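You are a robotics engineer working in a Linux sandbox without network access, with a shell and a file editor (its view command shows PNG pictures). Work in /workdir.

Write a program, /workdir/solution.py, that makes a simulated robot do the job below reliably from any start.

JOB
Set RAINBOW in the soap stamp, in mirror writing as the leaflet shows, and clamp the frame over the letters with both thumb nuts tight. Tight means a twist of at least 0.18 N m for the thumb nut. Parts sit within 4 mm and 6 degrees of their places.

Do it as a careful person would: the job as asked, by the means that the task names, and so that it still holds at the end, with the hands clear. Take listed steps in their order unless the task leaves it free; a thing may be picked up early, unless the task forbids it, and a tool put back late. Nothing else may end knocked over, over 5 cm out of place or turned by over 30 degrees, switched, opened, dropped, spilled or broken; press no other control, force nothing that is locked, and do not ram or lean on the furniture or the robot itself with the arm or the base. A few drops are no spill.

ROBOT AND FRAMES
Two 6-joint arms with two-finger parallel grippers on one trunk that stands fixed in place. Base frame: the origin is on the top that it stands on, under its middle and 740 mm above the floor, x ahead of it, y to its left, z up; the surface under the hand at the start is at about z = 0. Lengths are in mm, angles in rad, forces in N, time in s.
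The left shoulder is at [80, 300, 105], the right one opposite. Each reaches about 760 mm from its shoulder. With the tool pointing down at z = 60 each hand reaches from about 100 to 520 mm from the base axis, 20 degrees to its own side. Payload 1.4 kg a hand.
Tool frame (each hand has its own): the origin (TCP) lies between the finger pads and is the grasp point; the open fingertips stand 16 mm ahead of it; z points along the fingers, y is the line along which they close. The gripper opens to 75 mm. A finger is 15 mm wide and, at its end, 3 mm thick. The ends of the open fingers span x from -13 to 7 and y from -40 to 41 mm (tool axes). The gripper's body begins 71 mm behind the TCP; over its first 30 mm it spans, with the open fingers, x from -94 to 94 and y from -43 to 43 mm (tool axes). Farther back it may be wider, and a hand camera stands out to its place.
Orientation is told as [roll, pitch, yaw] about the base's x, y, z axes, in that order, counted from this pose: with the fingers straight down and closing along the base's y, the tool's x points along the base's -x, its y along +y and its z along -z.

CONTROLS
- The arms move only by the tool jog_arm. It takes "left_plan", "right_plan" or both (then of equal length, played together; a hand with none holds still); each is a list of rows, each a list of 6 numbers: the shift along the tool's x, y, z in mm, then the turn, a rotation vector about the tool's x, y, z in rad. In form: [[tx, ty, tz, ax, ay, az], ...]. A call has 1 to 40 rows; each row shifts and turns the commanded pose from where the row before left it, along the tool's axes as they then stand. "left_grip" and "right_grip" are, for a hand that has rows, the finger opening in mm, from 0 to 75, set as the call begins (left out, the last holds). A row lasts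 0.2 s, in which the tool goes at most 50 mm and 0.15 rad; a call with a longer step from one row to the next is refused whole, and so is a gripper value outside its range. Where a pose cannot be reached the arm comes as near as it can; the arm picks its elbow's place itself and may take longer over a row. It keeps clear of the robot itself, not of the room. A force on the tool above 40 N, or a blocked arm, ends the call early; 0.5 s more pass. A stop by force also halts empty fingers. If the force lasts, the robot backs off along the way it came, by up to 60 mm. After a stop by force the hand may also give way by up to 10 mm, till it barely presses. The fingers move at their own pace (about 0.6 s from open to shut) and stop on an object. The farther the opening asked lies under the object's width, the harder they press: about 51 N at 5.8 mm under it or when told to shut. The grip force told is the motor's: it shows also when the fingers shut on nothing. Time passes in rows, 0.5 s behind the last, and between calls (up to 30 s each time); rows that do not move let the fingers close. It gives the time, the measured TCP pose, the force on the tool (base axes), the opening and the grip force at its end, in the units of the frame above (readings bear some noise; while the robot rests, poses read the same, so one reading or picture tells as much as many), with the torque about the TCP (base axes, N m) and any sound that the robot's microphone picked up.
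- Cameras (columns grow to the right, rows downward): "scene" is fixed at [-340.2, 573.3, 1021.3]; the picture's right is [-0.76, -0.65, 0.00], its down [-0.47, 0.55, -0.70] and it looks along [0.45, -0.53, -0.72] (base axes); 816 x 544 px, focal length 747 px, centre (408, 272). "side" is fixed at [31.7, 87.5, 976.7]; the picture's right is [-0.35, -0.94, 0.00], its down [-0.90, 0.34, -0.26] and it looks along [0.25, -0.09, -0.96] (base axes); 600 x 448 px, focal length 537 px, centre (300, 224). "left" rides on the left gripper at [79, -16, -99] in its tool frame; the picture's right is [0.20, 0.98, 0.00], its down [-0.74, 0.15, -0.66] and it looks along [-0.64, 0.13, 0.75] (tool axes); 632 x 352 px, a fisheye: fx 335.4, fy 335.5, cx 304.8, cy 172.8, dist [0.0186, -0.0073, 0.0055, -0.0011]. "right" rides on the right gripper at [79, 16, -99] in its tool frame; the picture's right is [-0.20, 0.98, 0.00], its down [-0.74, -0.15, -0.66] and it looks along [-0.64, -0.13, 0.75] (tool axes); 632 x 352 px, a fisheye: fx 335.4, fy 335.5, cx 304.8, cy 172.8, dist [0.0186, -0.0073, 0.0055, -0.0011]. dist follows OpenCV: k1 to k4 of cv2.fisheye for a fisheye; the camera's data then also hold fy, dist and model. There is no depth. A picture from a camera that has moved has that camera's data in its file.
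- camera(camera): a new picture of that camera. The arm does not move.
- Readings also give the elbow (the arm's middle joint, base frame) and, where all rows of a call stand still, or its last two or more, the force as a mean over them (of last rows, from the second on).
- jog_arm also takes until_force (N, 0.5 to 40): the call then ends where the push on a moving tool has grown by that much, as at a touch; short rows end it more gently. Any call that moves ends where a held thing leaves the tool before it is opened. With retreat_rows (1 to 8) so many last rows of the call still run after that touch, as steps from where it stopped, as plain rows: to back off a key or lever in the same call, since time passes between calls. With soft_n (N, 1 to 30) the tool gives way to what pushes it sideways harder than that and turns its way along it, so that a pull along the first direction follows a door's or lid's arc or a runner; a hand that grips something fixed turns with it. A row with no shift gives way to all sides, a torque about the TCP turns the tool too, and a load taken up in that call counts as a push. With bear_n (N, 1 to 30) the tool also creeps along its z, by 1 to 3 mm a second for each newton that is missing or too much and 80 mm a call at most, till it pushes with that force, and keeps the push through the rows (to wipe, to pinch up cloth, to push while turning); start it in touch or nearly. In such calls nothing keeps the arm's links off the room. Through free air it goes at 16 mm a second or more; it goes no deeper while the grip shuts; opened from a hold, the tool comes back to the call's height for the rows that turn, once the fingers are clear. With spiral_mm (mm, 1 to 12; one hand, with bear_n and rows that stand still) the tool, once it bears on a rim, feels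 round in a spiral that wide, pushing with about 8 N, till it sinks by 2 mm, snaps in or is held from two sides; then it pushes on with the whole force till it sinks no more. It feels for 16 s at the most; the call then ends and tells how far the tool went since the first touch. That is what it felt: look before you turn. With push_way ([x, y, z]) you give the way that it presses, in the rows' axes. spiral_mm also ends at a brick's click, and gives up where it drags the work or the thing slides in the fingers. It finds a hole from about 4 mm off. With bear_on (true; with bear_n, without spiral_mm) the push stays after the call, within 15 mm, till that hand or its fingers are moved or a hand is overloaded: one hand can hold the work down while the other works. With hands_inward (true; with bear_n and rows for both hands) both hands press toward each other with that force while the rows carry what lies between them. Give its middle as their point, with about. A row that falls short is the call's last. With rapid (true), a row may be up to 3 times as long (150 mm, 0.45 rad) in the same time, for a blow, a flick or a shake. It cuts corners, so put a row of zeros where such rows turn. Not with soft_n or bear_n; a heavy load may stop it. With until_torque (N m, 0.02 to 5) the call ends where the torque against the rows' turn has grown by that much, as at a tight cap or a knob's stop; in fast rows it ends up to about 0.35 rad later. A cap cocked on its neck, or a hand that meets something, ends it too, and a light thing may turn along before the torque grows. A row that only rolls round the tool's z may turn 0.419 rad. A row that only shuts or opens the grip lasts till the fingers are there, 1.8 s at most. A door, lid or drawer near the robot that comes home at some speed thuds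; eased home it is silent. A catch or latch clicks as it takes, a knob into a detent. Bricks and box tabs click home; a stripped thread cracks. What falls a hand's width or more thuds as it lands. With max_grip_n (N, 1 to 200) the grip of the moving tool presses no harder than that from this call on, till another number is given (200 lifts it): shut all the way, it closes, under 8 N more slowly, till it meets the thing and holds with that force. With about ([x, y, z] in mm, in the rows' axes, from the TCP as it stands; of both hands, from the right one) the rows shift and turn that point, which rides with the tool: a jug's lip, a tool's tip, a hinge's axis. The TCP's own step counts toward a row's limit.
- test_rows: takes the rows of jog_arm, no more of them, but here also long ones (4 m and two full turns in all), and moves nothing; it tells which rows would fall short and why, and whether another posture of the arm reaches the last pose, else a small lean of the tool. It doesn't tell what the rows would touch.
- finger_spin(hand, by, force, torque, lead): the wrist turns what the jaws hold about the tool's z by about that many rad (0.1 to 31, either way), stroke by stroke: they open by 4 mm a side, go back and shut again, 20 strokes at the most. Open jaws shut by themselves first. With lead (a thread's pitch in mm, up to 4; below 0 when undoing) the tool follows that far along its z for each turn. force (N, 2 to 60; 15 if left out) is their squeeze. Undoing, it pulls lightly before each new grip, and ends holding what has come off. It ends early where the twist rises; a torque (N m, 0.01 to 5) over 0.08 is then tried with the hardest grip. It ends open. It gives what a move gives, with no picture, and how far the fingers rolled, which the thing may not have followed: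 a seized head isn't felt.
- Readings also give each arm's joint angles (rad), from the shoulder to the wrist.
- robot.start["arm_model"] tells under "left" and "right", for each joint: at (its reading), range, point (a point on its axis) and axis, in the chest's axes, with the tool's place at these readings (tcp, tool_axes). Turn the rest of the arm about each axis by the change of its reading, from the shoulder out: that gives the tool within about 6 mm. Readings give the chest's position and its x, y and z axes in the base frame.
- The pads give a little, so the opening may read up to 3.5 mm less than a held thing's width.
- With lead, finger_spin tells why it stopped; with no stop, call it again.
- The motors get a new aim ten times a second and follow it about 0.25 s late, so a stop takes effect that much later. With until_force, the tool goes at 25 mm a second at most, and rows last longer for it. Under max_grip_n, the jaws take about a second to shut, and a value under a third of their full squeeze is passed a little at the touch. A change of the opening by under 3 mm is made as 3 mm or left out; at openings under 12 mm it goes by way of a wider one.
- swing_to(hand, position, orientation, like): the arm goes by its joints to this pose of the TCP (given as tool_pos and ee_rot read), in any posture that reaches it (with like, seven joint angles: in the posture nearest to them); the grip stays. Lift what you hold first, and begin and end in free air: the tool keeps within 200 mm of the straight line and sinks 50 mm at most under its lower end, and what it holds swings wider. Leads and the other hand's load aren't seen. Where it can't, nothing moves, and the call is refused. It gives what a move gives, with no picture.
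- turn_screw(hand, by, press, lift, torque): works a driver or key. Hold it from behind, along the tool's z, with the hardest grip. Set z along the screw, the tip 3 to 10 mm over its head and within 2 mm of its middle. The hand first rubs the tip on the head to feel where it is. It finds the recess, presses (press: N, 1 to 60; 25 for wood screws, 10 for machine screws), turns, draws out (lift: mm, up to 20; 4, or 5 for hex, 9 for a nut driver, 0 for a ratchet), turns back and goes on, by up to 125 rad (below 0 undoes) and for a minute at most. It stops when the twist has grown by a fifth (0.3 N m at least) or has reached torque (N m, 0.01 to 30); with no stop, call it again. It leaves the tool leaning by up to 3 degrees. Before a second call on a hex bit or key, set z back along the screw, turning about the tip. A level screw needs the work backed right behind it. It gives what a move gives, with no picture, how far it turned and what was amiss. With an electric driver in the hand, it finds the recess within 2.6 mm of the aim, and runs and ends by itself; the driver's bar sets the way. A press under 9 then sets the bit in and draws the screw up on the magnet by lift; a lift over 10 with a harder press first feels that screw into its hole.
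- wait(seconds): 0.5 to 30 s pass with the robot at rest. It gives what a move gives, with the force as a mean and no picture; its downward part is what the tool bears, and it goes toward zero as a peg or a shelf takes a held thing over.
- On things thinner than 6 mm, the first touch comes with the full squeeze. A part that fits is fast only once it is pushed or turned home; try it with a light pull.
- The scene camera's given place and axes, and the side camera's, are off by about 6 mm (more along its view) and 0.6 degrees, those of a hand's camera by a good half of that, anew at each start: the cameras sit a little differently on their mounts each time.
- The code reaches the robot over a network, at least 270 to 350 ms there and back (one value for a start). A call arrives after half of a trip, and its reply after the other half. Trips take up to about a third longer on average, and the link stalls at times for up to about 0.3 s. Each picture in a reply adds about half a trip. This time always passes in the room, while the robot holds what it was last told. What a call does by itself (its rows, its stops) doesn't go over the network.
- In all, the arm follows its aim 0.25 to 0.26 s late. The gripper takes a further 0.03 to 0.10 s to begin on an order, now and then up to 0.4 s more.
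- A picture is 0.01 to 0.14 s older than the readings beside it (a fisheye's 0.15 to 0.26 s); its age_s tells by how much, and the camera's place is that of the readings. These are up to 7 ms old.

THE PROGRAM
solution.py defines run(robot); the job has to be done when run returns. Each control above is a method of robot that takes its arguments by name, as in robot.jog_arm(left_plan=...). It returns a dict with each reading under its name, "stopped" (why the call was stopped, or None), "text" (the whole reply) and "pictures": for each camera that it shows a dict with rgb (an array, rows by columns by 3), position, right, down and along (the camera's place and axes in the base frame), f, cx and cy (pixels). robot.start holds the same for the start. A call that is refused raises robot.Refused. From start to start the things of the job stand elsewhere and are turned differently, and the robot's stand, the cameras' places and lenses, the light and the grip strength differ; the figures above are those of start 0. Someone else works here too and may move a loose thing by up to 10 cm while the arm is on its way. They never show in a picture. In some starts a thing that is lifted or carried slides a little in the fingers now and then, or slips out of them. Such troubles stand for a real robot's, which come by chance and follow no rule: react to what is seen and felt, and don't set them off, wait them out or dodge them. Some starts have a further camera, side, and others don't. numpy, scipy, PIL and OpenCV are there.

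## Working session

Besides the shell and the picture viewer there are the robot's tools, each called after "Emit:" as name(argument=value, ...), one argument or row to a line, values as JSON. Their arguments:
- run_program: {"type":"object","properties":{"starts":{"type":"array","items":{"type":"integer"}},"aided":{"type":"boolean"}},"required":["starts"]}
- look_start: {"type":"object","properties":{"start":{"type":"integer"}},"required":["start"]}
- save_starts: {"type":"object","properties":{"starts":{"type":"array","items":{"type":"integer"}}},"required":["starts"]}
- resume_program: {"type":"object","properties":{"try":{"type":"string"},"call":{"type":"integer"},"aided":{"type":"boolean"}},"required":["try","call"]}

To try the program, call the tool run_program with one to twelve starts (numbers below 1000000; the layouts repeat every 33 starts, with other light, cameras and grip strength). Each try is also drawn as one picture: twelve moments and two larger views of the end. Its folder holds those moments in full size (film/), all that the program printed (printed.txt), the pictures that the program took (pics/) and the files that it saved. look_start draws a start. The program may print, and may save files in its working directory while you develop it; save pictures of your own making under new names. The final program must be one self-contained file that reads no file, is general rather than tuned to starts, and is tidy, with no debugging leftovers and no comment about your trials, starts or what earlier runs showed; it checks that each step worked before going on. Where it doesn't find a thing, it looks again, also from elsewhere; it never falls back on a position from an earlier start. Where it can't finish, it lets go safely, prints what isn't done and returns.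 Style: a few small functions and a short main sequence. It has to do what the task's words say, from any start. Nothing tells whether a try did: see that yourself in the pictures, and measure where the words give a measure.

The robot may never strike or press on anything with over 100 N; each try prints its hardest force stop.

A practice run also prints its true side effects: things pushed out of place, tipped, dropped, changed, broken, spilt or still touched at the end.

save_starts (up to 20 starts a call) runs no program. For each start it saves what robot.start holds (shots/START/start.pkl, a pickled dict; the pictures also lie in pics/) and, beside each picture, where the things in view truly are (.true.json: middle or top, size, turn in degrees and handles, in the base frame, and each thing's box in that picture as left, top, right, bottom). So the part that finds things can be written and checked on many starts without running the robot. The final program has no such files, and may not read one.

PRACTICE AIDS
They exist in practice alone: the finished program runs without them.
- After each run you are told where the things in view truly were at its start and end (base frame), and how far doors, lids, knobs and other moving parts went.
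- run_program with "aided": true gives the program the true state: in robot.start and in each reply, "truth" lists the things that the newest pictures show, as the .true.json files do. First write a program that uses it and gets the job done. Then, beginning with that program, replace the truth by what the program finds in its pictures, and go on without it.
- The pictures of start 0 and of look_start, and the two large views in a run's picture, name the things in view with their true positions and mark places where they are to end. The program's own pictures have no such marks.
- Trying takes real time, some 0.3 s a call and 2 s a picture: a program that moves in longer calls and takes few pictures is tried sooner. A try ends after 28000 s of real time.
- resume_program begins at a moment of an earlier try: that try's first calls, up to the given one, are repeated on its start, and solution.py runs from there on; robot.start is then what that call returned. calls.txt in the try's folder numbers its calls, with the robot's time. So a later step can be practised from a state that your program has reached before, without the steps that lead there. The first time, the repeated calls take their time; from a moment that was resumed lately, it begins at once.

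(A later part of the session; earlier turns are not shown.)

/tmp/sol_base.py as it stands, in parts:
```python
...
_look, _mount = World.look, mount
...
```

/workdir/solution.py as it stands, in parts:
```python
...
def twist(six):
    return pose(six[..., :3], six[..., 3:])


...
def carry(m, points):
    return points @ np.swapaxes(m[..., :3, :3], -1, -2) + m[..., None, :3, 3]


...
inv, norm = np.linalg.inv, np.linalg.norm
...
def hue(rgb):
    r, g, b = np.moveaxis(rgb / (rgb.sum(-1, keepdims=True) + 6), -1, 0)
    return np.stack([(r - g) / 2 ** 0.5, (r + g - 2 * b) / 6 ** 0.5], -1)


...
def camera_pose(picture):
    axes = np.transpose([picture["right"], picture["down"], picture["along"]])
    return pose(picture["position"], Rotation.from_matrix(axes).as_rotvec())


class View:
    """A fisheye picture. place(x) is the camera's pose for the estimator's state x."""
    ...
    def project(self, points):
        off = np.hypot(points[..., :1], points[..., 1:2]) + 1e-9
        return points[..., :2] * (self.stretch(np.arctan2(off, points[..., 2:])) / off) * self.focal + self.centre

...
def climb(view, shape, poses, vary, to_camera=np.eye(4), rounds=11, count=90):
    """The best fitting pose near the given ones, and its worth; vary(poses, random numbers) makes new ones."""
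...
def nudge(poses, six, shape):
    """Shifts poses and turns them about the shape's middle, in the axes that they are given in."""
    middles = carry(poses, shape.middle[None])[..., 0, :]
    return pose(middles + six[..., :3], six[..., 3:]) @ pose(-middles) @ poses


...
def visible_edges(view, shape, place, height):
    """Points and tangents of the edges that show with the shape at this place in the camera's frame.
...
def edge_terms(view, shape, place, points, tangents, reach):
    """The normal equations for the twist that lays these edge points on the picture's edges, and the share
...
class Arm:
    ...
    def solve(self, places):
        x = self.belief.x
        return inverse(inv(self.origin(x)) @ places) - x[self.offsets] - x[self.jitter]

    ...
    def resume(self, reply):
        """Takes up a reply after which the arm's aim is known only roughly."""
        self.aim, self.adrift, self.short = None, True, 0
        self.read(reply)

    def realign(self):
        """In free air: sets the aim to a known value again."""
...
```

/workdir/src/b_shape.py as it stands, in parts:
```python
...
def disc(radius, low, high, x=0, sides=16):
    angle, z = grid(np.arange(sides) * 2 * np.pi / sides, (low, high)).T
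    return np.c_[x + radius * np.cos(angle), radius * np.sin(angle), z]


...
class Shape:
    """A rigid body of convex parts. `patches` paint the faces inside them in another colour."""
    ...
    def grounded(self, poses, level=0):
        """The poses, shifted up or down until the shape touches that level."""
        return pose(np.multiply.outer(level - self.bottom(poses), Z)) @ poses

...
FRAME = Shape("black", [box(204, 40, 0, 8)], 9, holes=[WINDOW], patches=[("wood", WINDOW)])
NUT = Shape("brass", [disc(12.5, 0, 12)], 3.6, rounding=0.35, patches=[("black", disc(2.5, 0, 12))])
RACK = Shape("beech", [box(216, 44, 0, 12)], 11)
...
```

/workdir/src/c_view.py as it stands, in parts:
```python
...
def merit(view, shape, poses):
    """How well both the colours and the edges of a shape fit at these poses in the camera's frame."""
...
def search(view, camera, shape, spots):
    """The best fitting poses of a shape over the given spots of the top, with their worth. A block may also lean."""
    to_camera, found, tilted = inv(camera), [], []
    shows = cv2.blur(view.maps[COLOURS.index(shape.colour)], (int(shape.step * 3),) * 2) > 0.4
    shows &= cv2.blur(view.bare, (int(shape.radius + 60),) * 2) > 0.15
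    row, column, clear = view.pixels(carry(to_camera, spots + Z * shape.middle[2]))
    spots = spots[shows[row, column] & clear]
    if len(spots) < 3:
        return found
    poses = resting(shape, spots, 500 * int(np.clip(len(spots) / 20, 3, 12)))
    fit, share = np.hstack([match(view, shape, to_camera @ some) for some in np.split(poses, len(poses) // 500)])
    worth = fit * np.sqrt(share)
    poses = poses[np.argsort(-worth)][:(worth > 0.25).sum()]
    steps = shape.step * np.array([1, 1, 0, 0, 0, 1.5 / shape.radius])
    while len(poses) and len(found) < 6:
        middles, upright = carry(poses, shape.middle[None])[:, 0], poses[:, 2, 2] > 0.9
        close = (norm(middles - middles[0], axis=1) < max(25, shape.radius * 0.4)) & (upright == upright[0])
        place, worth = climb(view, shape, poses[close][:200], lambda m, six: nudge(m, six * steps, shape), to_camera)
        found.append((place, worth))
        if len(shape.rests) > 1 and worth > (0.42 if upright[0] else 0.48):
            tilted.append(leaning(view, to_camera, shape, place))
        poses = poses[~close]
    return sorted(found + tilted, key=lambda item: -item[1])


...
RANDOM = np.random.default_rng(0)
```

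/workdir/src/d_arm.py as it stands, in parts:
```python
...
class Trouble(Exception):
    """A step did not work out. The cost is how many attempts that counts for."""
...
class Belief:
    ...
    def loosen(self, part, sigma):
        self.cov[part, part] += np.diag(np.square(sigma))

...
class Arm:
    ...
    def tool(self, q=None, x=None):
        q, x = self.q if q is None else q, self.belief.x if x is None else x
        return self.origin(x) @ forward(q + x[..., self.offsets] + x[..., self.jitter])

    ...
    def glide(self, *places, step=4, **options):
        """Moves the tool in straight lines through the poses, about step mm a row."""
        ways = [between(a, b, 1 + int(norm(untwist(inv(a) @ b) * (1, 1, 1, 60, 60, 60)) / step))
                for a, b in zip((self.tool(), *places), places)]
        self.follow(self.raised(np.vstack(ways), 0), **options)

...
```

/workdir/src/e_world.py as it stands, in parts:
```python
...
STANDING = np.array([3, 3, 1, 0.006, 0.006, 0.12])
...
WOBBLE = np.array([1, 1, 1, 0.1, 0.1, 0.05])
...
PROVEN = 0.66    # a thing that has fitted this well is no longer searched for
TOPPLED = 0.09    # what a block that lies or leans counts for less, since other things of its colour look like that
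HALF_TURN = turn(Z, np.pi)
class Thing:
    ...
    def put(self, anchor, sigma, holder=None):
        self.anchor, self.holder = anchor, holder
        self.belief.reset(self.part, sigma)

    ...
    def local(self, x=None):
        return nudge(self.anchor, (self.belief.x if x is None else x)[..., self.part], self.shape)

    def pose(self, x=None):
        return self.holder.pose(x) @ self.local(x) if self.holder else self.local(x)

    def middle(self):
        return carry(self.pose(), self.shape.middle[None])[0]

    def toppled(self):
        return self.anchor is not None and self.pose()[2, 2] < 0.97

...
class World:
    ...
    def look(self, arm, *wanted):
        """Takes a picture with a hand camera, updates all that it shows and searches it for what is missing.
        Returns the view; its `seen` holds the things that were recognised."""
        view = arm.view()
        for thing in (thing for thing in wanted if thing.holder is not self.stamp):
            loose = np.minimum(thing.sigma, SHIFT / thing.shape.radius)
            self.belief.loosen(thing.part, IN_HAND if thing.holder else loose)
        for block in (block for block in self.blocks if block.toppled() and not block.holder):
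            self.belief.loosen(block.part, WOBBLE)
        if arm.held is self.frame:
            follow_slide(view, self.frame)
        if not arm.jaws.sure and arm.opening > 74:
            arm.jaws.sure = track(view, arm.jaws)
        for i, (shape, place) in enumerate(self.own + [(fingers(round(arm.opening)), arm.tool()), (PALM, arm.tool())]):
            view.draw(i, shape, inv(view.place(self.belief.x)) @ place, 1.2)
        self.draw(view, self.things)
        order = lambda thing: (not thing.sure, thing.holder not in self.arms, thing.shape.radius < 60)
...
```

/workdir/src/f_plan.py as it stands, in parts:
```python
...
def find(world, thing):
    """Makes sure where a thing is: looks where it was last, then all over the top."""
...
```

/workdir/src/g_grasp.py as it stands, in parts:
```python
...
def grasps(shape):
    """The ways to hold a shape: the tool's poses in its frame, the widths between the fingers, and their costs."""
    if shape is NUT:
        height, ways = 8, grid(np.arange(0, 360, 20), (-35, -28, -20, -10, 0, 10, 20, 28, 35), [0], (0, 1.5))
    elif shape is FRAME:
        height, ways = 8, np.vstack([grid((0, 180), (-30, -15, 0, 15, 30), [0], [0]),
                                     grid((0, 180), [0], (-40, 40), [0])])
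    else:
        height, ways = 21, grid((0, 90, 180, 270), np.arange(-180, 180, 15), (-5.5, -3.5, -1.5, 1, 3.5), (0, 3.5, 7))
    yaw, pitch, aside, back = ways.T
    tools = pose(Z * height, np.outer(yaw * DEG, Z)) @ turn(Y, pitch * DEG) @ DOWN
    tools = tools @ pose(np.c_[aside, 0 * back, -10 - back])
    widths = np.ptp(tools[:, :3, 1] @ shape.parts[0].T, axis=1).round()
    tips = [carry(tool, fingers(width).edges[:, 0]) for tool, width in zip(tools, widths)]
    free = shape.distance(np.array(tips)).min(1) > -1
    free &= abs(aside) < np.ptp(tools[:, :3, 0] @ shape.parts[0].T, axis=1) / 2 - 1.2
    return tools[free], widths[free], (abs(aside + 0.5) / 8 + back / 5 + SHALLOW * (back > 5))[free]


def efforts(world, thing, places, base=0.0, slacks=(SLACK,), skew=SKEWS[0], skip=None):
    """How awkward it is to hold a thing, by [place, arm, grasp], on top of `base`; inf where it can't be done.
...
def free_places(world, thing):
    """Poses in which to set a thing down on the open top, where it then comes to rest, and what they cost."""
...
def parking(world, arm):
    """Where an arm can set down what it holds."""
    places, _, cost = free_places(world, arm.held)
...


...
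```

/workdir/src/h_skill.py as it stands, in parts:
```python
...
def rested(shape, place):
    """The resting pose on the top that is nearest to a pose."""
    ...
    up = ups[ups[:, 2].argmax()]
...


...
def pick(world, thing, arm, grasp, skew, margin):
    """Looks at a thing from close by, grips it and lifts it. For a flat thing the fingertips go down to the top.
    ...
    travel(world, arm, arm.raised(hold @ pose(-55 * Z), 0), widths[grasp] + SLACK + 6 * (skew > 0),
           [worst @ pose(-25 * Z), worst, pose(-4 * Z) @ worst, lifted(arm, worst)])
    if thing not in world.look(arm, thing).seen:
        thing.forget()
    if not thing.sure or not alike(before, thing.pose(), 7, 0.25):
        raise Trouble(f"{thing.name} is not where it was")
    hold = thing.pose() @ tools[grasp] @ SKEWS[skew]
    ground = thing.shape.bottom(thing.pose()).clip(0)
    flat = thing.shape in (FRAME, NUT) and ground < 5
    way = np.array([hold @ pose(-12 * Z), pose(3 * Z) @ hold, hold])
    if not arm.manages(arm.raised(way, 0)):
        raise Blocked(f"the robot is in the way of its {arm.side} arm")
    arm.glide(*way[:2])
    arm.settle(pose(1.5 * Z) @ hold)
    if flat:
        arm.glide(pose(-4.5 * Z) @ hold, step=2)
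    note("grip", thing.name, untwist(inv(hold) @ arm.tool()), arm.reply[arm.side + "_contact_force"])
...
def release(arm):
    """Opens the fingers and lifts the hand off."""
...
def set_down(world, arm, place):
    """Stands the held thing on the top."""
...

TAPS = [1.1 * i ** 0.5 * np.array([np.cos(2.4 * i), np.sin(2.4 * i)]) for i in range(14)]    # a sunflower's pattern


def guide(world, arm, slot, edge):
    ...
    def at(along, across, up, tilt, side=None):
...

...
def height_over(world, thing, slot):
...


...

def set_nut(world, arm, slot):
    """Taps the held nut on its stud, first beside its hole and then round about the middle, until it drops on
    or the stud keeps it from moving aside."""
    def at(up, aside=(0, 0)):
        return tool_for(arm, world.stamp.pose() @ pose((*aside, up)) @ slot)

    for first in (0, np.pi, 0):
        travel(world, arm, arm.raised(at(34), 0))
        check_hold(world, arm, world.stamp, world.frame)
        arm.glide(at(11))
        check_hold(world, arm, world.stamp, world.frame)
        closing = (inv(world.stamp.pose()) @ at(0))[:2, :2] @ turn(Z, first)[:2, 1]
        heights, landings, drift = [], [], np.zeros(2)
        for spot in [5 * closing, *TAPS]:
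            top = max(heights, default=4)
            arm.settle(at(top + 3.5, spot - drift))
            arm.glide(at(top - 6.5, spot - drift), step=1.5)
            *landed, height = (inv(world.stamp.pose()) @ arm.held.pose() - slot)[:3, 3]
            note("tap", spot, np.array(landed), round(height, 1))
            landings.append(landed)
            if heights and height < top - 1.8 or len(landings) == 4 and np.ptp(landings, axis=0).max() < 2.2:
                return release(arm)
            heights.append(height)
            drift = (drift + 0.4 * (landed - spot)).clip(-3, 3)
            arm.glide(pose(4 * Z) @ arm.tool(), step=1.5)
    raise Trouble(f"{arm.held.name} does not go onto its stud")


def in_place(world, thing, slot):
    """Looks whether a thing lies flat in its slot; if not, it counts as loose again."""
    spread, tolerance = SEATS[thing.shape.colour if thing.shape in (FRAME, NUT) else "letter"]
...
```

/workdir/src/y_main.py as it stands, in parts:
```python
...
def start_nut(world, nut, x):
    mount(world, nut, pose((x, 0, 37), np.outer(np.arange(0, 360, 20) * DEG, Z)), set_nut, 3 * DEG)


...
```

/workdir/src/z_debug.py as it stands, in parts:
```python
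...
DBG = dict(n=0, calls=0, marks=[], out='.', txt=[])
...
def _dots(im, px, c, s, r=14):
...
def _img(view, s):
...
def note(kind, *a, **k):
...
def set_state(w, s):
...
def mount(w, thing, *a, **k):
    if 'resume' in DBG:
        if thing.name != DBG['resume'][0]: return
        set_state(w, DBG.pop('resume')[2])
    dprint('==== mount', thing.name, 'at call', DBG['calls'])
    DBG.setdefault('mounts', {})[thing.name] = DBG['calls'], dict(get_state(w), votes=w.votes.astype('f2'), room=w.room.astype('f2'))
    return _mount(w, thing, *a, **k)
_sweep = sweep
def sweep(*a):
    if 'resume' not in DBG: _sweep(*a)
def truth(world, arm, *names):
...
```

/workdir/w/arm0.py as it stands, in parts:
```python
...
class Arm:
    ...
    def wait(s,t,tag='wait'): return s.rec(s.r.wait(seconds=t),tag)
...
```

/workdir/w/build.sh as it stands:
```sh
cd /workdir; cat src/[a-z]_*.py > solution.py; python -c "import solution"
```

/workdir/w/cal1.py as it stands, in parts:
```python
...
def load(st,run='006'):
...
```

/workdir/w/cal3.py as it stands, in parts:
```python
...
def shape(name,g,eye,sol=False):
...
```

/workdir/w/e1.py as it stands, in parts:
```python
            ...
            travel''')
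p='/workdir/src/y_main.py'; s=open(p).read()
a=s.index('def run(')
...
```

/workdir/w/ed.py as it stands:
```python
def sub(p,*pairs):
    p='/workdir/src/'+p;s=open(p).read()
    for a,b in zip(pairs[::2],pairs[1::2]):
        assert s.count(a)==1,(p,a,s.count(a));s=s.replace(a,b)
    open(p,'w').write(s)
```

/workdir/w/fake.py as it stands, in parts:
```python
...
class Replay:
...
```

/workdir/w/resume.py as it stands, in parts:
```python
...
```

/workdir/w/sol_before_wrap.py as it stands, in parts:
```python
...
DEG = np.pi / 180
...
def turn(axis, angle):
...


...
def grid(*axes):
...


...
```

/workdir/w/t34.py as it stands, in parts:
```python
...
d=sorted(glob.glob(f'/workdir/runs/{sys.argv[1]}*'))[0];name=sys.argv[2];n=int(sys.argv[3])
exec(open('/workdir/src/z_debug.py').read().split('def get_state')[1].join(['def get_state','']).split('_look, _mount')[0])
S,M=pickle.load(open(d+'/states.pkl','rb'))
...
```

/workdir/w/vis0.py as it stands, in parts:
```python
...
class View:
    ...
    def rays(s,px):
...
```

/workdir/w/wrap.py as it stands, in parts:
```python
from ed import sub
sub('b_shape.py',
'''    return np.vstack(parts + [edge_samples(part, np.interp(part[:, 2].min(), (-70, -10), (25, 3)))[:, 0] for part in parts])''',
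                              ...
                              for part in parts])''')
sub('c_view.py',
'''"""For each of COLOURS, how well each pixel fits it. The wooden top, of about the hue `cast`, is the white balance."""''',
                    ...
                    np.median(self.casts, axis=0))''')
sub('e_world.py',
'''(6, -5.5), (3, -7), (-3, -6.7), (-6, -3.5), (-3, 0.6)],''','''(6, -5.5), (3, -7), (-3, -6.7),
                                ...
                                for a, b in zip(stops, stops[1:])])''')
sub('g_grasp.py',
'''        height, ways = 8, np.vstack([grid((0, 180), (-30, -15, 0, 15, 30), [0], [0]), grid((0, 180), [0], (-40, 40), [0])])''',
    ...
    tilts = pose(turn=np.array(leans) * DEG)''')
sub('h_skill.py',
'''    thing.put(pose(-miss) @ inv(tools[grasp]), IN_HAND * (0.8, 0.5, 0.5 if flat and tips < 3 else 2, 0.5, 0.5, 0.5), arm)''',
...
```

```bash
cd /workdir/w; cp -r ../src src_old9; sed -n '/^def set_nut/,/^def in_place/p' ../src/h_skill.py; cat > e7.py <<'EOF'
from ed import sub
sub('b_shape.py',
'''NUT = Shape("brass", [disc(12.5, 0, 12)], 3.6, rounding=0.35, patches=[("black", disc(2.5, 0, 12))])''',
'''NUT = Shape("brass", [disc(12.5, 3, 12), disc(8, 0, 3)], 3.6, rounding=0.35, patches=[("black", disc(2.5, 0, 12))],
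            rests=turn(Y, np.array([0, 90, -90]) * DEG))''')
sub('e_world.py',
'''        for block in (block for block in self.blocks if block.toppled() and not block.holder):
            self.belief.loosen(block.part, WOBBLE)''',
'''        for thing in (thing for thing in self.blocks + self.nuts if thing.toppled() and not thing.holder):
            self.belief.loosen(thing.part, WOBBLE)''',
'''# what a block that lies or leans counts for less''','''# what a part that lies or leans counts for less''')
sub('c_view.py','''with their worth. A block may also lean."""''','''with their worth. Small parts may lean."""''')
sub('g_grasp.py',
'''        height, ways = 8, grid(np.arange(0, 360, 20), (-35, -28, -20, -10, 0, 10, 20, 28, 35), [0], (0, 1.5))''',
'''        pitches = np.unique(np.outer((-1, 1), (0, 10, 20, 28, 35, 42, 48, 54)))
        height, ways = 8, grid(np.arange(0, 360, 20), pitches, [0], (0, 1.5))''')
sub('h_skill.py',
'''    flat = thing.shape in (FRAME, NUT) and ground < 5''',
'''    flat = thing.shape in (FRAME, NUT) and ground < 5 and not thing.toppled()''',
'''def set_nut(world, arm, slot):
    """Taps the held nut on its stud, first beside its hole and then round about the middle, until it drops on
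    or the stud keeps it from moving aside."""
''','''def stand_on_rim(world, arm):
    """The first half of turning the held nut over, which is upside down: it is set down, taken again with the tool
    leaning one way, and stood on its rim with the tool leaning the other way."""
    nut = arm.held
    set_down(world, arm, parking(world, arm))
    find(world, nut)
    places, _, cost = free_places(world, nut)
    rims = NUT.grounded(places @ turn(Y, 80 * DEG))
    ends = efforts(world, nut, rims, cost[:, None, None])
    total = efforts(world, nut, nut.pose() @ SPINS, ends.min(0) + grasps(NUT)[2] + RANDOM.uniform(0, 1, ends.shape[1:]))
    if total.min() < np.inf and not nut.toppled():
        spin, a, grasp = np.unravel_index(total.argmin(), total.shape)
        rim, nut.anchor = rims[ends[:, a, grasp].argmin()], nut.anchor @ SPINS[spin]
        pick(world, nut, world.arms[a], grasp, 0, 0)
        set_down(world, world.arms[a], rim)
        nut.put(rested(NUT, rim @ OVER), STANDING)
        nut.sure, nut.worth = True, 0


def set_nut(world, arm, slot):
    """Taps the held nut on its stud, first beside its hole and then round about the middle, until it drops on
    or the stud keeps it from moving aside. There the thread has to bear it; upside down it slides right through."""
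''',
'''np.ptp(landings, axis=0).max() < 2.2:
                return release(arm)
''','''np.ptp(landings, axis=0).max() < 2.2:
                arm.glide(at(-8, spot - drift), step=1.5)
                note("borne", round(top, 1), round(height_over(world, arm.held, slot), 1), arm.reply[arm.side + "_contact_force"])
                if height_over(world, arm.held, slot) > -2.7:
                    return release(arm)
                if top < 0.5:
                    break
                stand_on_rim(world, arm)
                raise Trouble("a nut was upside down")
''',
'''for i in range(14)]    # a sunflower's pattern
''','''for i in range(14)]    # a sunflower's pattern
SPINS, OVER = turn(Z, np.arange(0, 360, 20) * DEG), pose(12 * Z, np.pi * Y)    # a nut turned round, and turned over
''')
sub('y_main.py','''pose((x, 0, 37), np.outer(np.arange(0, 360, 20) * DEG, Z))''','''pose((x, 0, 37)) @ SPINS''')
EOF
python e7.py; sh build.sh; cat fake.py; cat crops.py
```

```text
def set_nut(world, arm, slot):
    """Taps the held nut on its stud, first beside its hole and then round about the middle, until it drops on
    or the stud keeps it from moving aside."""
    def at(up, aside=(0, 0)):
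        return tool_for(arm, world.stamp.pose() @ pose((*aside, up)) @ slot)

    for first in (0, np.pi, 0):
        travel(world, arm, arm.raised(at(34), 0))
        check_hold(world, arm, world.stamp, world.frame)
        arm.glide(at(11))
        check_hold(world, arm, world.stamp, world.frame)
        closing = (inv(world.stamp.pose()) @ at(0))[:2, :2] @ turn(Z, first)[:2, 1]
        heights, landings, drift = [], [], np.zeros(2)
        for spot in [5 * closing, *TAPS]:
            top = max(heights, default=4)
            arm.settle(at(top + 3.5, spot - drift))
            arm.glide(at(top - 6.5, spot - drift), step=1.5)
            *landed, height = (inv(world.stamp.pose()) @ arm.held.pose() - slot)[:3, 3]
            note("tap", spot, np.array(landed), round(height, 1))
            landings.append(landed)
            if heights and height < top - 1.8 or len(landings) == 4 and np.ptp(landings, axis=0).max() < 2.2:
                return release(arm)
            heights.append(height)
            drift = (drift + 0.4 * (landed - spot)).clip(-3, 3)
            arm.glide(pose(4 * Z) @ arm.tool(), step=1.5)
    raise Trouble(f"{arm.held.name} does not go onto its stud")


def in_place(world, thing, slot):
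# replay: python fake.py runs/NNN_startS   (feeds recorded replies to the current code)
import sys,pickle,os,cv2,numpy as np
sys.path.insert(0,'/workdir')
class Refused(Exception): pass
def fat(r):
    r=dict(r)
    if r.get('pictures'): r['pictures']={c:dict(p,rgb=cv2.imdecode(p['rgb'],1)) if 'rgb' in p else p for c,p in r['pictures'].items()}
    return r
class Replay:
    Refused=Refused
    def __init__(s,d): s.log=pickle.load(open(d+'/log.pkl','rb'));s.start=fat(s.log[0][2]);s.i=0
    def __getattr__(s,name):
        def call(**k):
            s.i+=1
            if s.i>=len(s.log) or s.log[s.i][0]!=name: print('replay ends at',s.i,name);raise SystemExit
            if isinstance(s.log[s.i][2],str): raise Refused(s.log[s.i][2])
            return fat(s.log[s.i][2])
        return call
if __name__=='__main__':
    import solution
    d=os.path.abspath(sys.argv[1]);os.makedirs('/tmp/rp',exist_ok=True);os.chdir('/tmp/rp');os.system('rm -rf dbg dbg.txt')
    solution.run(Replay(d))
# crops.py RUN n... : central crops of debug pictures
import sys,cv2,glob,numpy as np
d=glob.glob(f'/workdir/runs/{sys.argv[1]}')[0];ims=[]
for n in sys.argv[2:]:
    im=cv2.imread(glob.glob(f'{d}/dbg/{int(n):03d}_*')[0])[40:520,330:930];im=cv2.resize(im,None,fx=.66,fy=.66,interpolation=cv2.INTER_AREA);cv2.putText(im,n,(4,14),0,.5,(0,255,255),1);ims.append(im)
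while len(ims)%4 and len(ims)>4: ims.append(ims[0]*0)
cv2.imwrite('/workdir/w/m1.png',np.vstack([np.hstack(ims[i:i+4]) for i in range(0,len(ims),4)]))
```

```bash
cd /workdir/w; python - <<'EOF'
from ed import sub
sub('h_skill.py','''                    return release(arm)
                if top < 0.5:''','''                    return release(arm)
                arm.glide(pose(25 * Z) @ arm.tool(), step=2)
                if top < 0.5:''')
EOF
sh build.sh; cat src_old9/[a-z]_*.py > sol_old.py; cat > t35.py <<'EOF'
# old vs new nut shape on recorded looks
import sys,pickle,os,glob,importlib
sys.path[:0]=['/workdir','/workdir/w']
from fake import *
S=importlib.import_module(sys.argv[1]);os.makedirs('/tmp/rl'+sys.argv[1],exist_ok=True);os.chdir('/tmp/rl'+sys.argv[1])
out=[];cur={}
def note(kind,*a,**k):
    if kind=='track' and a[1].shape is S.NUT: cur[a[1].name]=(k['fit'],k['support'],k['surprise'],S.merit(a[0],S.NUT,a[2][None])[0])
S.note=note
for d in sorted(glob.glob('/workdir/runs/053_*')):
    R=Replay(d);states,mounts=pickle.load(open(d+'/states.pkl','rb'));w=S.World(R);k=0
    for n,call,side,wanted,state in states:
        names=[x for x in wanted if x.startswith('nut')]
        if not names: continue
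        k+=1
        if k>16: break
        S.set_state(w,state);R.i=call;arm=[a for a in w.arms if a.side==side][0];ws=[t for t in w.things if t.name in wanted];t=[t for t in ws if t.name==names[0]][0]
        w.seek=lambda *a:False
        cur.clear();v=S._look(w,arm,*ws)
        out.append((d[-12:],n,'hand' if t.holder is arm else 'stud' if t.holder else 'top',t in v.seen,cur.get(t.name,(0,0,0,0)),t.local()[:3,3] if t.holder else t.middle()))
pickle.dump(out,open('/tmp/'+sys.argv[1]+'.pkl','wb'))
EOF
export OMP_NUM_THREADS=1; (python t35.py sol_old &  python t35.py solution; wait); python - <<'EOF'
import pickle,numpy as np
np.set_printoptions(precision=2,suppress=True)
A,B=[pickle.load(open(f'/tmp/{n}.pkl','rb')) for n in ('sol_old','solution')]
for k in ('top','hand','stud'):
    a=[x for x in A if x[2]==k];b=[x for x in B if x[2]==k]
    print(k,len(a))
    for x in (a,b): print('  seen',np.mean([y[3] for y in x]).round(2),'med',np.median([y[4] for y in x],0),'p10',np.percentile([y[4] for y in x],10,axis=0))
    d=np.array([y[5]-x[5] for x,y in zip(a,b) if x[3] and y[3]]);print('  diff',d.mean(0),d.std(0))
EOF
```

```text
replay ends at 357 camera
replay ends at 357 cameraTraceback (most recent call last):
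  File "<stdin>", line 3, in <module>
FileNotFoundError: [Errno 2] No such file or directory: '/tmp/sol_old.pkl'
```

```bash
cd /workdir/w; sed -i 's/R.i=call;arm/R.i=[i for i,l in enumerate(R.log) if not isinstance(l[2],str)][call];arm/' t35.py; cat > t35b.py <<'EOF'
import pickle,numpy as np
np.set_printoptions(precision=2,suppress=True)
A,B=[pickle.load(open(f'/tmp/{n}.pkl','rb')) for n in ('sol_old','solution')]
for k in ('top','hand','stud'):
    a=[x for x in A if x[2]==k];b=[x for x in B if x[2]==k]
    print(k,len(a))
    for x in (a,b): print('  seen',np.mean([y[3] for y in x]).round(2),'med',np.median([y[4] for y in x],0),'p10',np.percentile([y[4] for y in x],10,axis=0))
    d=np.array([y[5]-x[5] for x,y in zip(a,b) if x[3] and y[3]]);print('  diff',d.mean(0),d.std(0))
EOF
export OMP_NUM_THREADS=1; (python t35.py sol_old &  python t35.py solution; wait); python t35b.py
```

```text
top 26
  seen 1.0 med [0.89 0.76 0.37 0.78] p10 [0.85 0.62 0.15 0.76]
  seen 1.0 med [0.91 0.73 0.42 0.78] p10 [0.88 0.65 0.15 0.75]
  diff [-0.1  -0.03  0.01] [0.16 0.13 0.02]
hand 49
  seen 1.0 med [0.8  0.75 0.31 0.71] p10 [0.74 0.66 0.08 0.66]
  seen 1.0 med [0.87 0.77 3.79 0.72] p10 [0.78 0.67 2.37 0.66]
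  diff [0.94 0.06 0.25] [0.28 0.2  0.14]
stud 117
  seen 0.98 med [0.86 0.7  1.09 0.77] p10 [0.82 0.58 0.3  0.74]
  seen 0.97 med [0.9  0.66 1.28 0.77] p10 [0.88 0.53 0.43 0.75]
  diff [ 0.08  0.01 -0.47] [0.23 0.17 0.44]
```

```bash
cd /workdir/w; cat > t36.py <<'EOF'
# fit the collar's height and radius on pictures of turned-over nuts
import sys,json,glob,cv2,numpy as np
sys.path[:0]=['/workdir']
import solution as S
from solution import *
L=[('379_left',402,38),('402_right',304,140),('409_right',306,78),('422_right',305,142),('424_right',305,142),('437_right',305,84),('1428_right',602,42),('1398_right',309,90)]
V=[]
for f,x,y in L:
    p=json.load(open(f'/workdir/runs/055_start204/pics/{f}.json'));p['rgb']=cv2.imread(f'/workdir/runs/055_start204/pics/{f}.png')[...,::-1].copy()
    if not V: print(p.keys())
    p.setdefault('f',p.get('fx'))
    v=View(p,None,np.median(hue(np.float32(p['rgb'][:120])),axis=(0,1)));V.append((v,camera_pose(p),v.rays[y//2,x//2]))
def fit(shape,v,cam,ray):
    R=inv(cam)@OVER;poses=np.array([R]*60);poses[:,:3,3]=0
    poses=pose(np.linspace(110,280,60)[:,None]*ray-R[:3,:3]@shape.middle)@poses
    m,w=climb(v,shape,poses,lambda m,six:nudge(m,six*(2,2,4,.05,.05,.05),shape),rounds=16,count=200)
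    for reach in (3,2,2,2):
        pts,tan=visible_edges(v,shape,m,lambda p:p[:,2]*0+9);F,pull,sup=edge_terms(v,shape,m,pts,tan,reach)
        m=m@twist(np.linalg.solve(F+np.diag([.1,.1,.1,300,300,1e5]),pull))
    return m,merit(v,shape,m[None])[0],sup,pts
for h,r in [(2,8),(3,8),(4,8),(5,8),(3,7),(4,7),(3,9)]:
    shape=Shape("brass",[disc(12.5,h,12),disc(r,0,h)],3.6,rounding=.35,patches=[("black",disc(2.5,0,12))])
    o=[fit(shape,*v) for v in V];print(h,r,np.array([x[1] for x in o]).round(2),np.array([x[2] for x in o]).round(2),np.mean([x[1:3] for x in o],0).round(3))
    if (h,r)==(3,8):
        T=[]
        for (f,x,y),(v,_,_),(m,_,_,pts) in zip(L,V,o):
            im=S._img(v,5);S._dots(im,v.project(carry(m,pts)),(0,255,0),5,20);im=cv2.copyMakeBorder(im,200,200,200,200,0);T.append(im[y*5+20:y*5+380,x*5+20:x*5+380])
        cv2.imwrite('/workdir/w/m1.png',np.vstack([np.hstack(T[:4]),np.hstack(T[4:])]))
EOF
python t36.py
```

```text
dict_keys(['position', 'right', 'down', 'along', 'f', 'cx', 'cy', 'fy', 'dist', 'model', 'age_s', 'rgb'])
2 8 [0.76 0.83 0.8  0.69 0.69 0.74 0.78 0.81] [0.7  0.72 0.75 0.64 0.7  0.48 0.56 0.78] [0.76 0.67]
3 8 [0.77 0.82 0.77 0.69 0.7  0.7  0.76 0.82] [0.57 0.76 0.71 0.57 0.62 0.54 0.75 0.71] [0.76 0.66]
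4 8 [0.78 0.83 0.79 0.68 0.71 0.78 0.77 0.83] [0.88 0.83 0.7  0.56 0.56 0.56 0.61 0.83] [0.77 0.69]
5 8 [0.79 0.82 0.81 0.68 0.69 0.76 0.81 0.84] [0.86 0.94 0.6  0.64 0.57 0.62 0.87 0.64] [0.78 0.72]
3 7 [0.76 0.81 0.82 0.71 0.69 0.72 0.74 0.82] [0.79 0.66 0.71 0.43 0.46 0.57 0.61 0.7 ] [0.76 0.61]
4 7 [0.78 0.82 0.83 0.71 0.71 0.79 0.79 0.83] [0.62 0.65 0.57 0.56 0.47 0.35 0.7  0.74] [0.78 0.58]
3 9 [0.78 0.82 0.79 0.7  0.71 0.74 0.77 0.82] [0.66 0.75 0.71 0.6  0.53 0.45 0.59 0.61] [0.77 0.61]
```

View /workdir/w/m1.png

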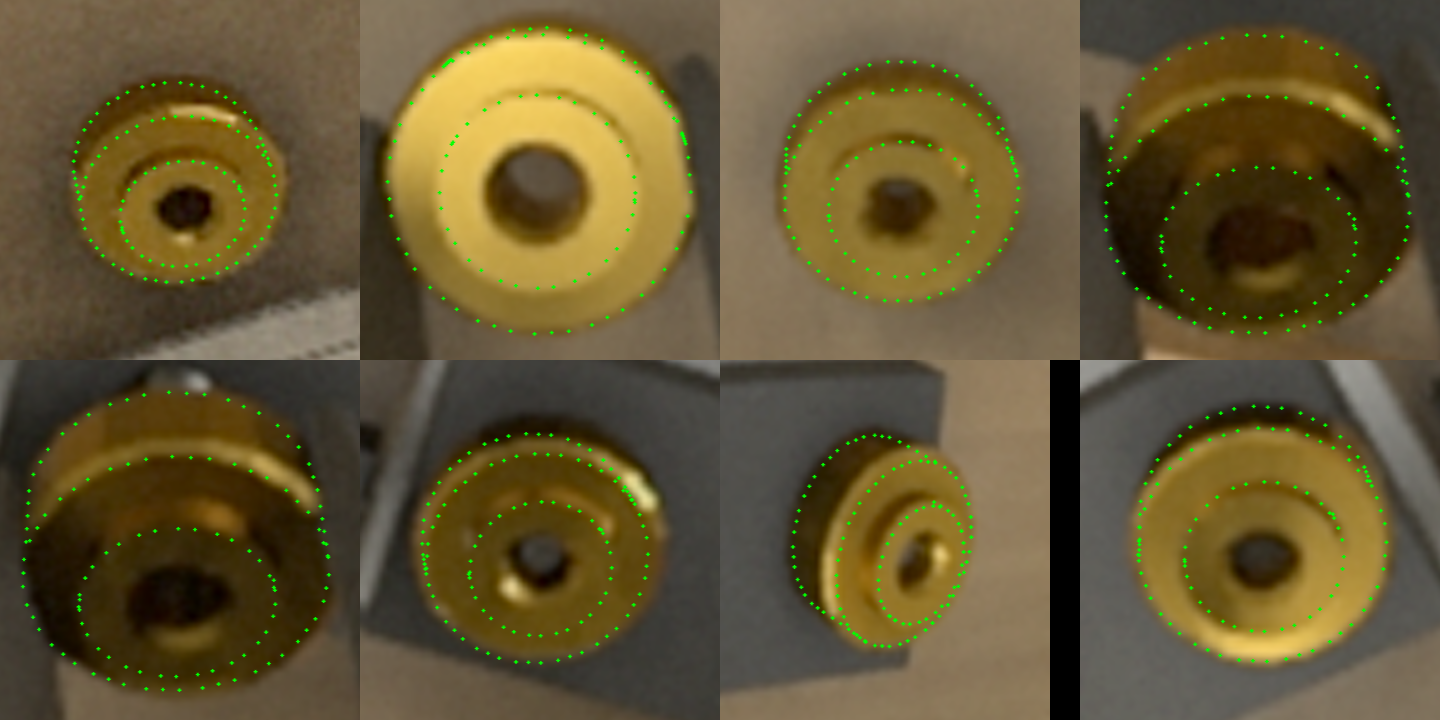

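```bash
cd /workdir/w; python - <<'EOF'
from ed import sub
sub('b_shape.py','disc(12.5, 3, 12), disc(8, 0, 3)','disc(12.5, 4, 12), disc(8, 0, 4)')
EOF
sh build.sh; export OMP_NUM_THREADS=1; python t35.py solution; python t35b.py
```

```text
top 26
  seen 1.0 med [0.89 0.76 0.37 0.78] p10 [0.85 0.62 0.15 0.76]
  seen 1.0 med [0.91 0.69 0.33 0.77] p10 [0.87 0.55 0.08 0.75]
  diff [-0.15 -0.07  0.02] [0.27 0.29 0.03]
hand 49
  seen 1.0 med [0.8  0.75 0.31 0.71] p10 [0.74 0.66 0.08 0.66]
  seen 0.98 med [0.86 0.65 1.79 0.71] p10 [0.78 0.56 0.57 0.65]
  diff [0.66 0.07 0.21] [0.39 0.15 0.14]
stud 117
  seen 0.98 med [0.86 0.7  1.09 0.77] p10 [0.82 0.58 0.3  0.74]
  seen 0.94 med [0.9  0.62 0.93 0.77] p10 [0.88 0.48 0.18 0.75]
  diff [ 0.09  0.   -0.44] [0.23 0.15 0.5 ]
```

Emit:
run_program(
  starts=[202,204,205],
  aided=true,
)

```text
start 202: the program ran to its end; ended at 2066 s after 746 calls; force stops 0; side effects: none; picture: runs/056_start202/film.png
truly, at the start (base frame, mm): red letter block middle [378.0, -351.0, 15.0], turned 62.0 degrees; orange letter block middle [116.0, 128.0, 15.0], turned 113.0 degrees; yellow letter block middle [60.0, -112.0, 15.0], turned 144.0 degrees; green letter block middle [204.0, 5.0, 15.0], turned 103.0 degrees; teal letter block middle [396.0, -185.0, 15.0], turned -169.0 degrees; blue letter block middle [204.0, -359.0, 15.0], turned 133.0 degrees; purple letter block middle [336.0, 87.0, 15.0], turned -54.0 degrees; clamp frame middle [231.0, -296.0, 4.0], turned 5.0 degrees; thumb nut middle [388.0, -87.0, 6.0], turned 129.0 degrees; thumb nut middle [12.0, -77.0, 6.0], turned 85.0 degrees; red soap arch middle [298.0, -442.0, 27.0], turned -86.0 degrees; stamp leaflet middle [532.0, -129.0,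 133.0], turned -91.0 degrees; letter rack middle [315.0, -140.0, 6.0], turned -90.0 degrees; soap stamp body middle [217.0, -140.0, 20.0], turned -90.0 degrees; green soap arch middle [213.0, -458.0, 17.0], turned -94.0 degrees; yellow soap arch middle [355.0, -600.0, 20.0], turned -93.0 degrees
truly, at the end (base frame, mm): red letter block middle [217.0, -181.0, 30.0], turned -91.0 degrees; orange letter block middle [217.0, -167.0, 30.0], turned -91.0 degrees; yellow letter block middle [217.0, -155.0, 30.0], turned -91.0 degrees; green letter block middle [217.0, -143.0, 30.0], turned 89.0 degrees; teal letter block middle [218.0, -130.0, 30.0], turned -91.0 degrees; blue letter block middle [218.0, -116.0, 30.0], turned -91.0 degrees; purple letter block middle [218.0, -100.0, 30.0], turned -91.0 degrees; clamp frame middle [218.0, -139.0, 27.0], turned 89.0 degrees; thumb nut middle [216.0, -227.0, 36.0], turned -52.0 degrees; thumb nut middle [218.0, -51.0, 37.0], turned -20.0 degrees; green soap arch middle [213.0, -458.0, 17.0], turned -94.0 degrees; red soap arch middle [298.0, -442.0, 27.0], turned -86.0 degrees; rainbow mould middle [240.0, -600.0, 20.0], turned -90.0 degrees; yellow soap arch middle [355.0, -600.0, 20.0], turned -93.0 degrees; blue soap arch middle [215.0, -740.0, 13.0], turned -85.0 degrees; orange soap arch middle [300.0, -755.0, 24.0], turned -87.0 degrees
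RAINBOW is set and clamped.
cpu 98 MB 268

start 204: the program ran to its end; ended at 2026 s after 747 calls; force stops 0; side effects: none; picture: runs/056_start204/film.png
truly, at the start (base frame, mm): red letter block middle [314.0, -248.0, 15.0], turned -68.0 degrees; orange letter block middle [79.0, 53.0, 15.0], turned -126.0 degrees; yellow letter block middle [207.0, 122.0, 15.0], turned -120.0 degrees; green letter block middle [382.0, -90.0, 15.0], turned 80.0 degrees; teal letter block middle [385.0, 33.0, 15.0], turned 146.0 degrees; blue letter block middle [379.0, -232.0, 15.0], turned 88.0 degrees; purple letter block middle [366.0, 113.0, 15.0], turned -134.0 degrees; clamp frame middle [318.0, -299.0, 4.0], turned -2.0 degrees; thumb nut middle [387.0, -42.0, 6.0], turned 58.0 degrees; thumb nut middle [156.0, 137.0, 6.0], turned 15.0 degrees; red soap arch middle [298.0, -392.0, 27.0], turned -86.0 degrees; green soap arch middle [213.0, -408.0, 17.0], turned -94.0 degrees; letter rack middle [315.0, -90.0, 6.0], turned -90.0 degrees; yellow soap arch middle [355.0, -550.0, 20.0], turned -93.0 degrees; rainbow leaflet middle [529.0, -550.0, 133.0], turned -90.0 degrees; stamp leaflet middle [537.0, 35.0, 133.0], turned -90.0 degrees
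truly, at the end (base frame, mm): red letter block middle [217.0, -131.0, 30.0], turned -91.0 degrees; orange letter block middle [217.0, -117.0, 30.0], turned -91.0 degrees; yellow letter block middle [217.0, -105.0, 30.0], turned -91.0 degrees; green letter block middle [217.0, -93.0, 30.0], turned 89.0 degrees; teal letter block middle [217.0, -79.0, 30.0], turned -91.0 degrees; blue letter block middle [217.0, -66.0, 30.0], turned 89.0 degrees; purple letter block middle [218.0, -50.0, 30.0], turned -91.0 degrees; clamp frame middle [218.0, -89.0, 27.0], turned 89.0 degrees; thumb nut middle [216.0, -177.0, 36.0], turned -164.0 degrees; thumb nut middle [218.0, -1.0, 37.0], turned -3.0 degrees; rainbow mould middle [240.0, -550.0, 20.0], turned -90.0 degrees; green soap arch middle [213.0, -408.0, 17.0], turned -94.0 degrees; red soap arch middle [298.0, -392.0, 27.0], turned -86.0 degrees; yellow soap arch middle [355.0, -550.0, 20.0], turned -93.0 degrees; blue soap arch middle [215.0, -690.0, 13.0], turned -85.0 degrees; orange soap arch middle [300.0, -705.0, 24.0], turned -87.0 degrees
RAINBOW is set and clamped.
cpu 95 MB 274

start 205: the program ran to its end; ended at 2320 s after 820 calls; force stops 0; side effects: none; picture: runs/056_start205/film.png
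truly, at the start (base frame, mm): red letter block middle [350.0, -160.0, 7.0], turned 123.0 degrees; orange letter block middle [387.0, 115.0, 15.0], turned 38.0 degrees; yellow letter block middle [379.0, -99.0, 15.0], turned 52.0 degrees; green letter block middle [271.0, 174.0, 15.0], turned 107.0 degrees; teal letter block middle [232.0, -290.0, 15.0], turned -86.0 degrees; blue letter block middle [276.0, 120.0, 15.0], turned -108.0 degrees; purple letter block middle [144.0, 66.0, 15.0], turned -161.0 degrees; clamp frame middle [244.0, -204.0, 4.0], turned -3.0 degrees; thumb nut middle [72.0, 88.0, 6.0], turned -35.0 degrees; thumb nut middle [143.0, 146.0, 6.0], turned 91.0 degrees; red soap arch middle [298.0, -342.0, 27.0], turned -86.0 degrees; green soap arch middle [213.0, -358.0, 17.0], turned -94.0 degrees; yellow soap arch middle [355.0, -500.0, 20.0], turned -93.0 degrees; rainbow leaflet middle [529.0, -500.0, 133.0], turned -90.0 degrees; rainbow mould middle [240.0, -500.0, 20.0], turned -90.0 degrees; letter rack middle [315.0, -40.0, 6.0], turned -90.0 degrees
truly, at the end (base frame, mm): red letter block middle [217.0, -82.0, 30.0], turned -91.0 degrees; orange letter block middle [217.0, -69.0, 30.0], turned -91.0 degrees; yellow letter block middle [217.0, -57.0, 30.0], turned 89.0 degrees; green letter block middle [217.0, -45.0, 30.0], turned 89.0 degrees; teal letter block middle [217.0, -31.0, 30.0], turned -91.0 degrees; blue letter block middle [217.0, -18.0, 30.0], turned -91.0 degrees; purple letter block middle [218.0, -2.0, 30.0], turned -91.0 degrees; clamp frame middle [218.0, -42.0, 27.0], turned 89.0 degrees; thumb nut middle [216.0, -129.0, 36.0], turned -163.0 degrees; thumb nut middle [218.0, 47.0, 37.0], turned 137.0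 degrees; rainbow mould middle [240.0, -500.0, 20.0], turned -90.0 degrees; green soap arch middle [213.0, -358.0, 17.0], turned -94.0 degrees; blue soap arch middle [215.0, -640.0, 13.0], turned -85.0 degrees; yellow soap arch middle [355.0, -500.0, 20.0], turned -93.0 degrees; red soap arch middle [298.0, -342.0, 27.0], turned -86.0 degrees; orange soap arch middle [300.0, -655.0, 24.0], turned -87.0 degrees
Trying again: the fingers missed R.
Trying again: nut 1 is not where it was.
RAINBOW is set and clamped.
cpu 121 MB 312
```

```bash
cd /workdir/w; export OMP_NUM_THREADS=1; for h in 2.5 3.3; do sed "s/disc(12.5, 4, 12), disc(8, 0, 4)/disc(12.5, $h, 12), disc(8, 0, $h)/" ../solution.py > sol_h${h/./}.py; python t35.py sol_h${h/./} & done; wait; for h in 25 33; do cp /tmp/sol_h$h.pkl /tmp/solution.pkl; python t35b.py | grep -v diff | awk 'NR%3==0'; done
python - <<'EOF'
import glob
for r in (202,204,205):
    d=f'/workdir/runs/055_start{r}';fs=sorted([f.split('/')[-1] for f in glob.glob(d+'/pics/*.png') if '/000_' not in f],key=lambda f:int(f.split('_')[0]))
    cams=[l.split()[0] for l in open(d+'/calls.txt') if 'camera' in l]
    print(r,len(fs),len(cams),[(f[:-4],c) for f,c in zip(fs,cams) if 345<int(f.split('_')[0])<480])
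EOF
grep -h -E "^(borne|tap)" ../runs/056*/dbg.txt
```

```text
  seen 1.0 med [0.9  0.75 0.42 0.78] p10 [0.88 0.66 0.09 0.76]
  seen 1.0 med [0.84 0.89 3.37 0.7 ] p10 [0.77 0.76 1.94 0.66]
  seen 0.97 med [0.89 0.71 1.25 0.77] p10 [0.85 0.61 0.42 0.74]
  seen 1.0 med [0.91 0.73 0.37 0.77] p10 [0.87 0.59 0.18 0.76]
  seen 1.0 med [0.86 0.69 3.72 0.72] p10 [0.81 0.62 1.92 0.67]
  seen 0.97 med [0.89 0.66 1.37 0.77] p10 [0.86 0.54 0.37 0.74]
202 128 128 [('346_right', '301'), ('357_right', '311'), ('359_right', '313'), ('363_right', '317'), ('370_right', '323'), ('372_right', '325'), ('375_right', '328'), ('381_right', '334'), ('384_right', '337'), ('401_right', '353'), ('404_right', '356'), ('414_right', '365'), ('418_right', '369'), ('421_right', '372'), ('434_right', '384'), ('436_right', '386'), ('446_right', '396'), ('454_left', '403'), ('467_left', '416')]
204 120 120 [('349_right', '303'), ('355_right', '309'), ('358_right', '312'), ('379_left', '332'), ('388_right', '340'), ('402_right', '353'), ('406_right', '357'), ('409_right', '360'), ('422_right', '372'), ('424_right', '374'), ('437_right', '387'), ('444_left', '393'), ('456_left', '405'), ('458_left', '407'), ('470_left', '419'), ('478_right', '426')]
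205 126 126 [('352_right', '306'), ('354_right', '308'), ('364_right', '317'), ('367_right', '320'), ('370_right', '323'), ('381_right', '334'), ('384_right', '336'), ('387_right', '339'), ('393_right', '345'), ('396_right', '348'), ('410_right', '361'), ('412_right', '363'), ('428_right', '378'), ('434_left', '384'), ('447_left', '397'), ('455_right', '404'), ('460_right', '409'), ('473_right', '421'), ('474_right', '422'), ('476_right', '424')]
tap [-4.33 -2.5 ] [-4.13 -3.29] 2.7
tap [0. 0.] [0.28 0.9 ] -0.2
borne 2.7 -0.1 [1.2, -0.3, 13.8]
tap [-1.71  4.7 ] [-2.71  4.15] 3.9
tap [0. 0.] [-0.03  0.58] 1.2
borne 3.9 0.4 [0.7, -4.2, 10.9]
tap [-4.32 -2.51] [-3.21 -3.51] 3.7
tap [0. 0.] [-0.18  0.73] 1.3
borne 3.7 1.1 [2.5, -0.8, 13.5]
tap [-1.71  4.7 ] [-1.79  5.21] 3.7
tap [0. 0.] [0.37 0.37] 0.9
borne 3.7 0.5 [1.2, -1.8, 10.3]
tap [-1.71 -4.7 ] [-1.65 -4.88] 3.8
tap [0. 0.] [ 1.11 -0.13] 0.7
borne 3.8 0.5 [2.1, 0.3, 13.9]
tap [-1.7 -4.7] [-1.8  -5.09] 2.5
tap [0. 0.] [0.61 0.04] 0.1
borne 2.5 -0.0 [3.7, 5.0, 12.1]
```

```bash
cd /workdir/w; python - <<'EOF'
from ed import sub
sub('b_shape.py','''NUT = Shape("brass", [disc(12.5, 4, 12), disc(8, 0, 4)], 3.6, rounding=0.35, patches=[("black", disc(2.5, 0, 12))],
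            rests=turn(Y, np.array([0, 90, -90]) * DEG))''','''NUT = Shape("brass", [disc(12.5, 2.5, 12), disc(8, 0, 2.5)], 3.6, rounding=0.35, patches=[("black", disc(2.5, 0, 12))],
            rests=turn(Y, np.array([0, 90, -90]) * DEG))''')
sub('z_debug.py','''        set_state(w, DBG.pop('resume')[2])
''','''        set_state(w, DBG.pop('resume')[2])
        if DBG.get('resync'):
            r = w.robot.wait(seconds=0.5)
            for arm in w.arms: arm.resume(r)
            for arm in w.arms: arm.realign()
        if DBG.get('hook'): DBG.pop('hook')(w, thing)
''')
EOF
cat >> resume.py <<'EOF'
for extra in sys.argv[3:]: open('/workdir/solution.py','a').write(extra+'\n')
EOF
python resume.py 056_start204 "nut 1" "DBG['resync']=1"
```

```text
056_start204 call 304 239582
```

Emit:
resume_program(
  try="055_start204",
  call=332,
  aided=true,
)

```text
start 204: the program ran to its end; ended at 3055 s after 755 calls; force stops 0; side effects: none; picture: runs/057_start204/film.png
truly, at the start (base frame, mm): red letter block middle [314.0, -248.0, 15.0], turned -68.0 degrees; orange letter block middle [79.0, 53.0, 15.0], turned -126.0 degrees; yellow letter block middle [207.0, 122.0, 15.0], turned -120.0 degrees; green letter block middle [382.0, -90.0, 15.0], turned 80.0 degrees; teal letter block middle [385.0, 33.0, 15.0], turned 146.0 degrees; blue letter block middle [379.0, -232.0, 15.0], turned 88.0 degrees; purple letter block middle [366.0, 113.0, 15.0], turned -134.0 degrees; clamp frame middle [318.0, -299.0, 4.0], turned -2.0 degrees; thumb nut middle [387.0, -42.0, 6.0], turned 58.0 degrees; thumb nut middle [156.0, 137.0, 6.0], turned 15.0 degrees; red soap arch middle [298.0, -392.0, 27.0], turned -86.0 degrees; green soap arch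 middle [213.0, -408.0, 17.0], turned -94.0 degrees; letter rack middle [315.0, -90.0, 6.0], turned -90.0 degrees; yellow soap arch middle [355.0, -550.0, 20.0], turned -93.0 degrees; rainbow leaflet middle [529.0, -550.0, 133.0], turned -90.0 degrees; stamp leaflet middle [537.0, 35.0, 133.0], turned -90.0 degrees
truly, at the end (base frame, mm): red letter block middle [217.0, -130.0, 30.0], turned -91.0 degrees; orange letter block middle [217.0, -117.0, 30.0], turned -91.0 degrees; yellow letter block middle [217.0, -105.0, 30.0], turned -91.0 degrees; green letter block middle [217.0, -93.0, 30.0], turned 89.0 degrees; teal letter block middle [217.0, -79.0, 30.0], turned -91.0 degrees; blue letter block middle [217.0, -66.0, 30.0], turned 89.0 degrees; purple letter block middle [218.0, -50.0, 30.0], turned -91.0 degrees; clamp frame middle [218.0, -88.0, 27.0], turned 89.0 degrees; thumb nut middle [216.0, -177.0, 36.0], turned 14.0 degrees; thumb nut middle [218.0, -1.0, 37.0], turned -9.0 degrees; rainbow mould middle [240.0, -550.0, 20.0], turned -90.0 degrees; green soap arch middle [213.0, -408.0, 17.0], turned -94.0 degrees; red soap arch middle [298.0, -392.0, 27.0], turned -86.0 degrees; yellow soap arch middle [355.0, -550.0, 20.0], turned -93.0 degrees; blue soap arch middle [215.0, -690.0, 13.0], turned -85.0 degrees; orange soap arch middle [300.0, -705.0, 24.0], turned -87.0 degrees
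Trying again: nut 1 is not where it was.
Trying again: a nut was upside down.
Trying again: nut 1 is not where it was.
Trying again: nut 1 is not where it was.
Trying again: nut 1 is not where it was.
Trying again: nut 1 is not where it was.
Trying again: no way to take nut 1.
Trying again: a nut was upside down.
RAINBOW is set and clamped.
cpu 105 MB 217
```

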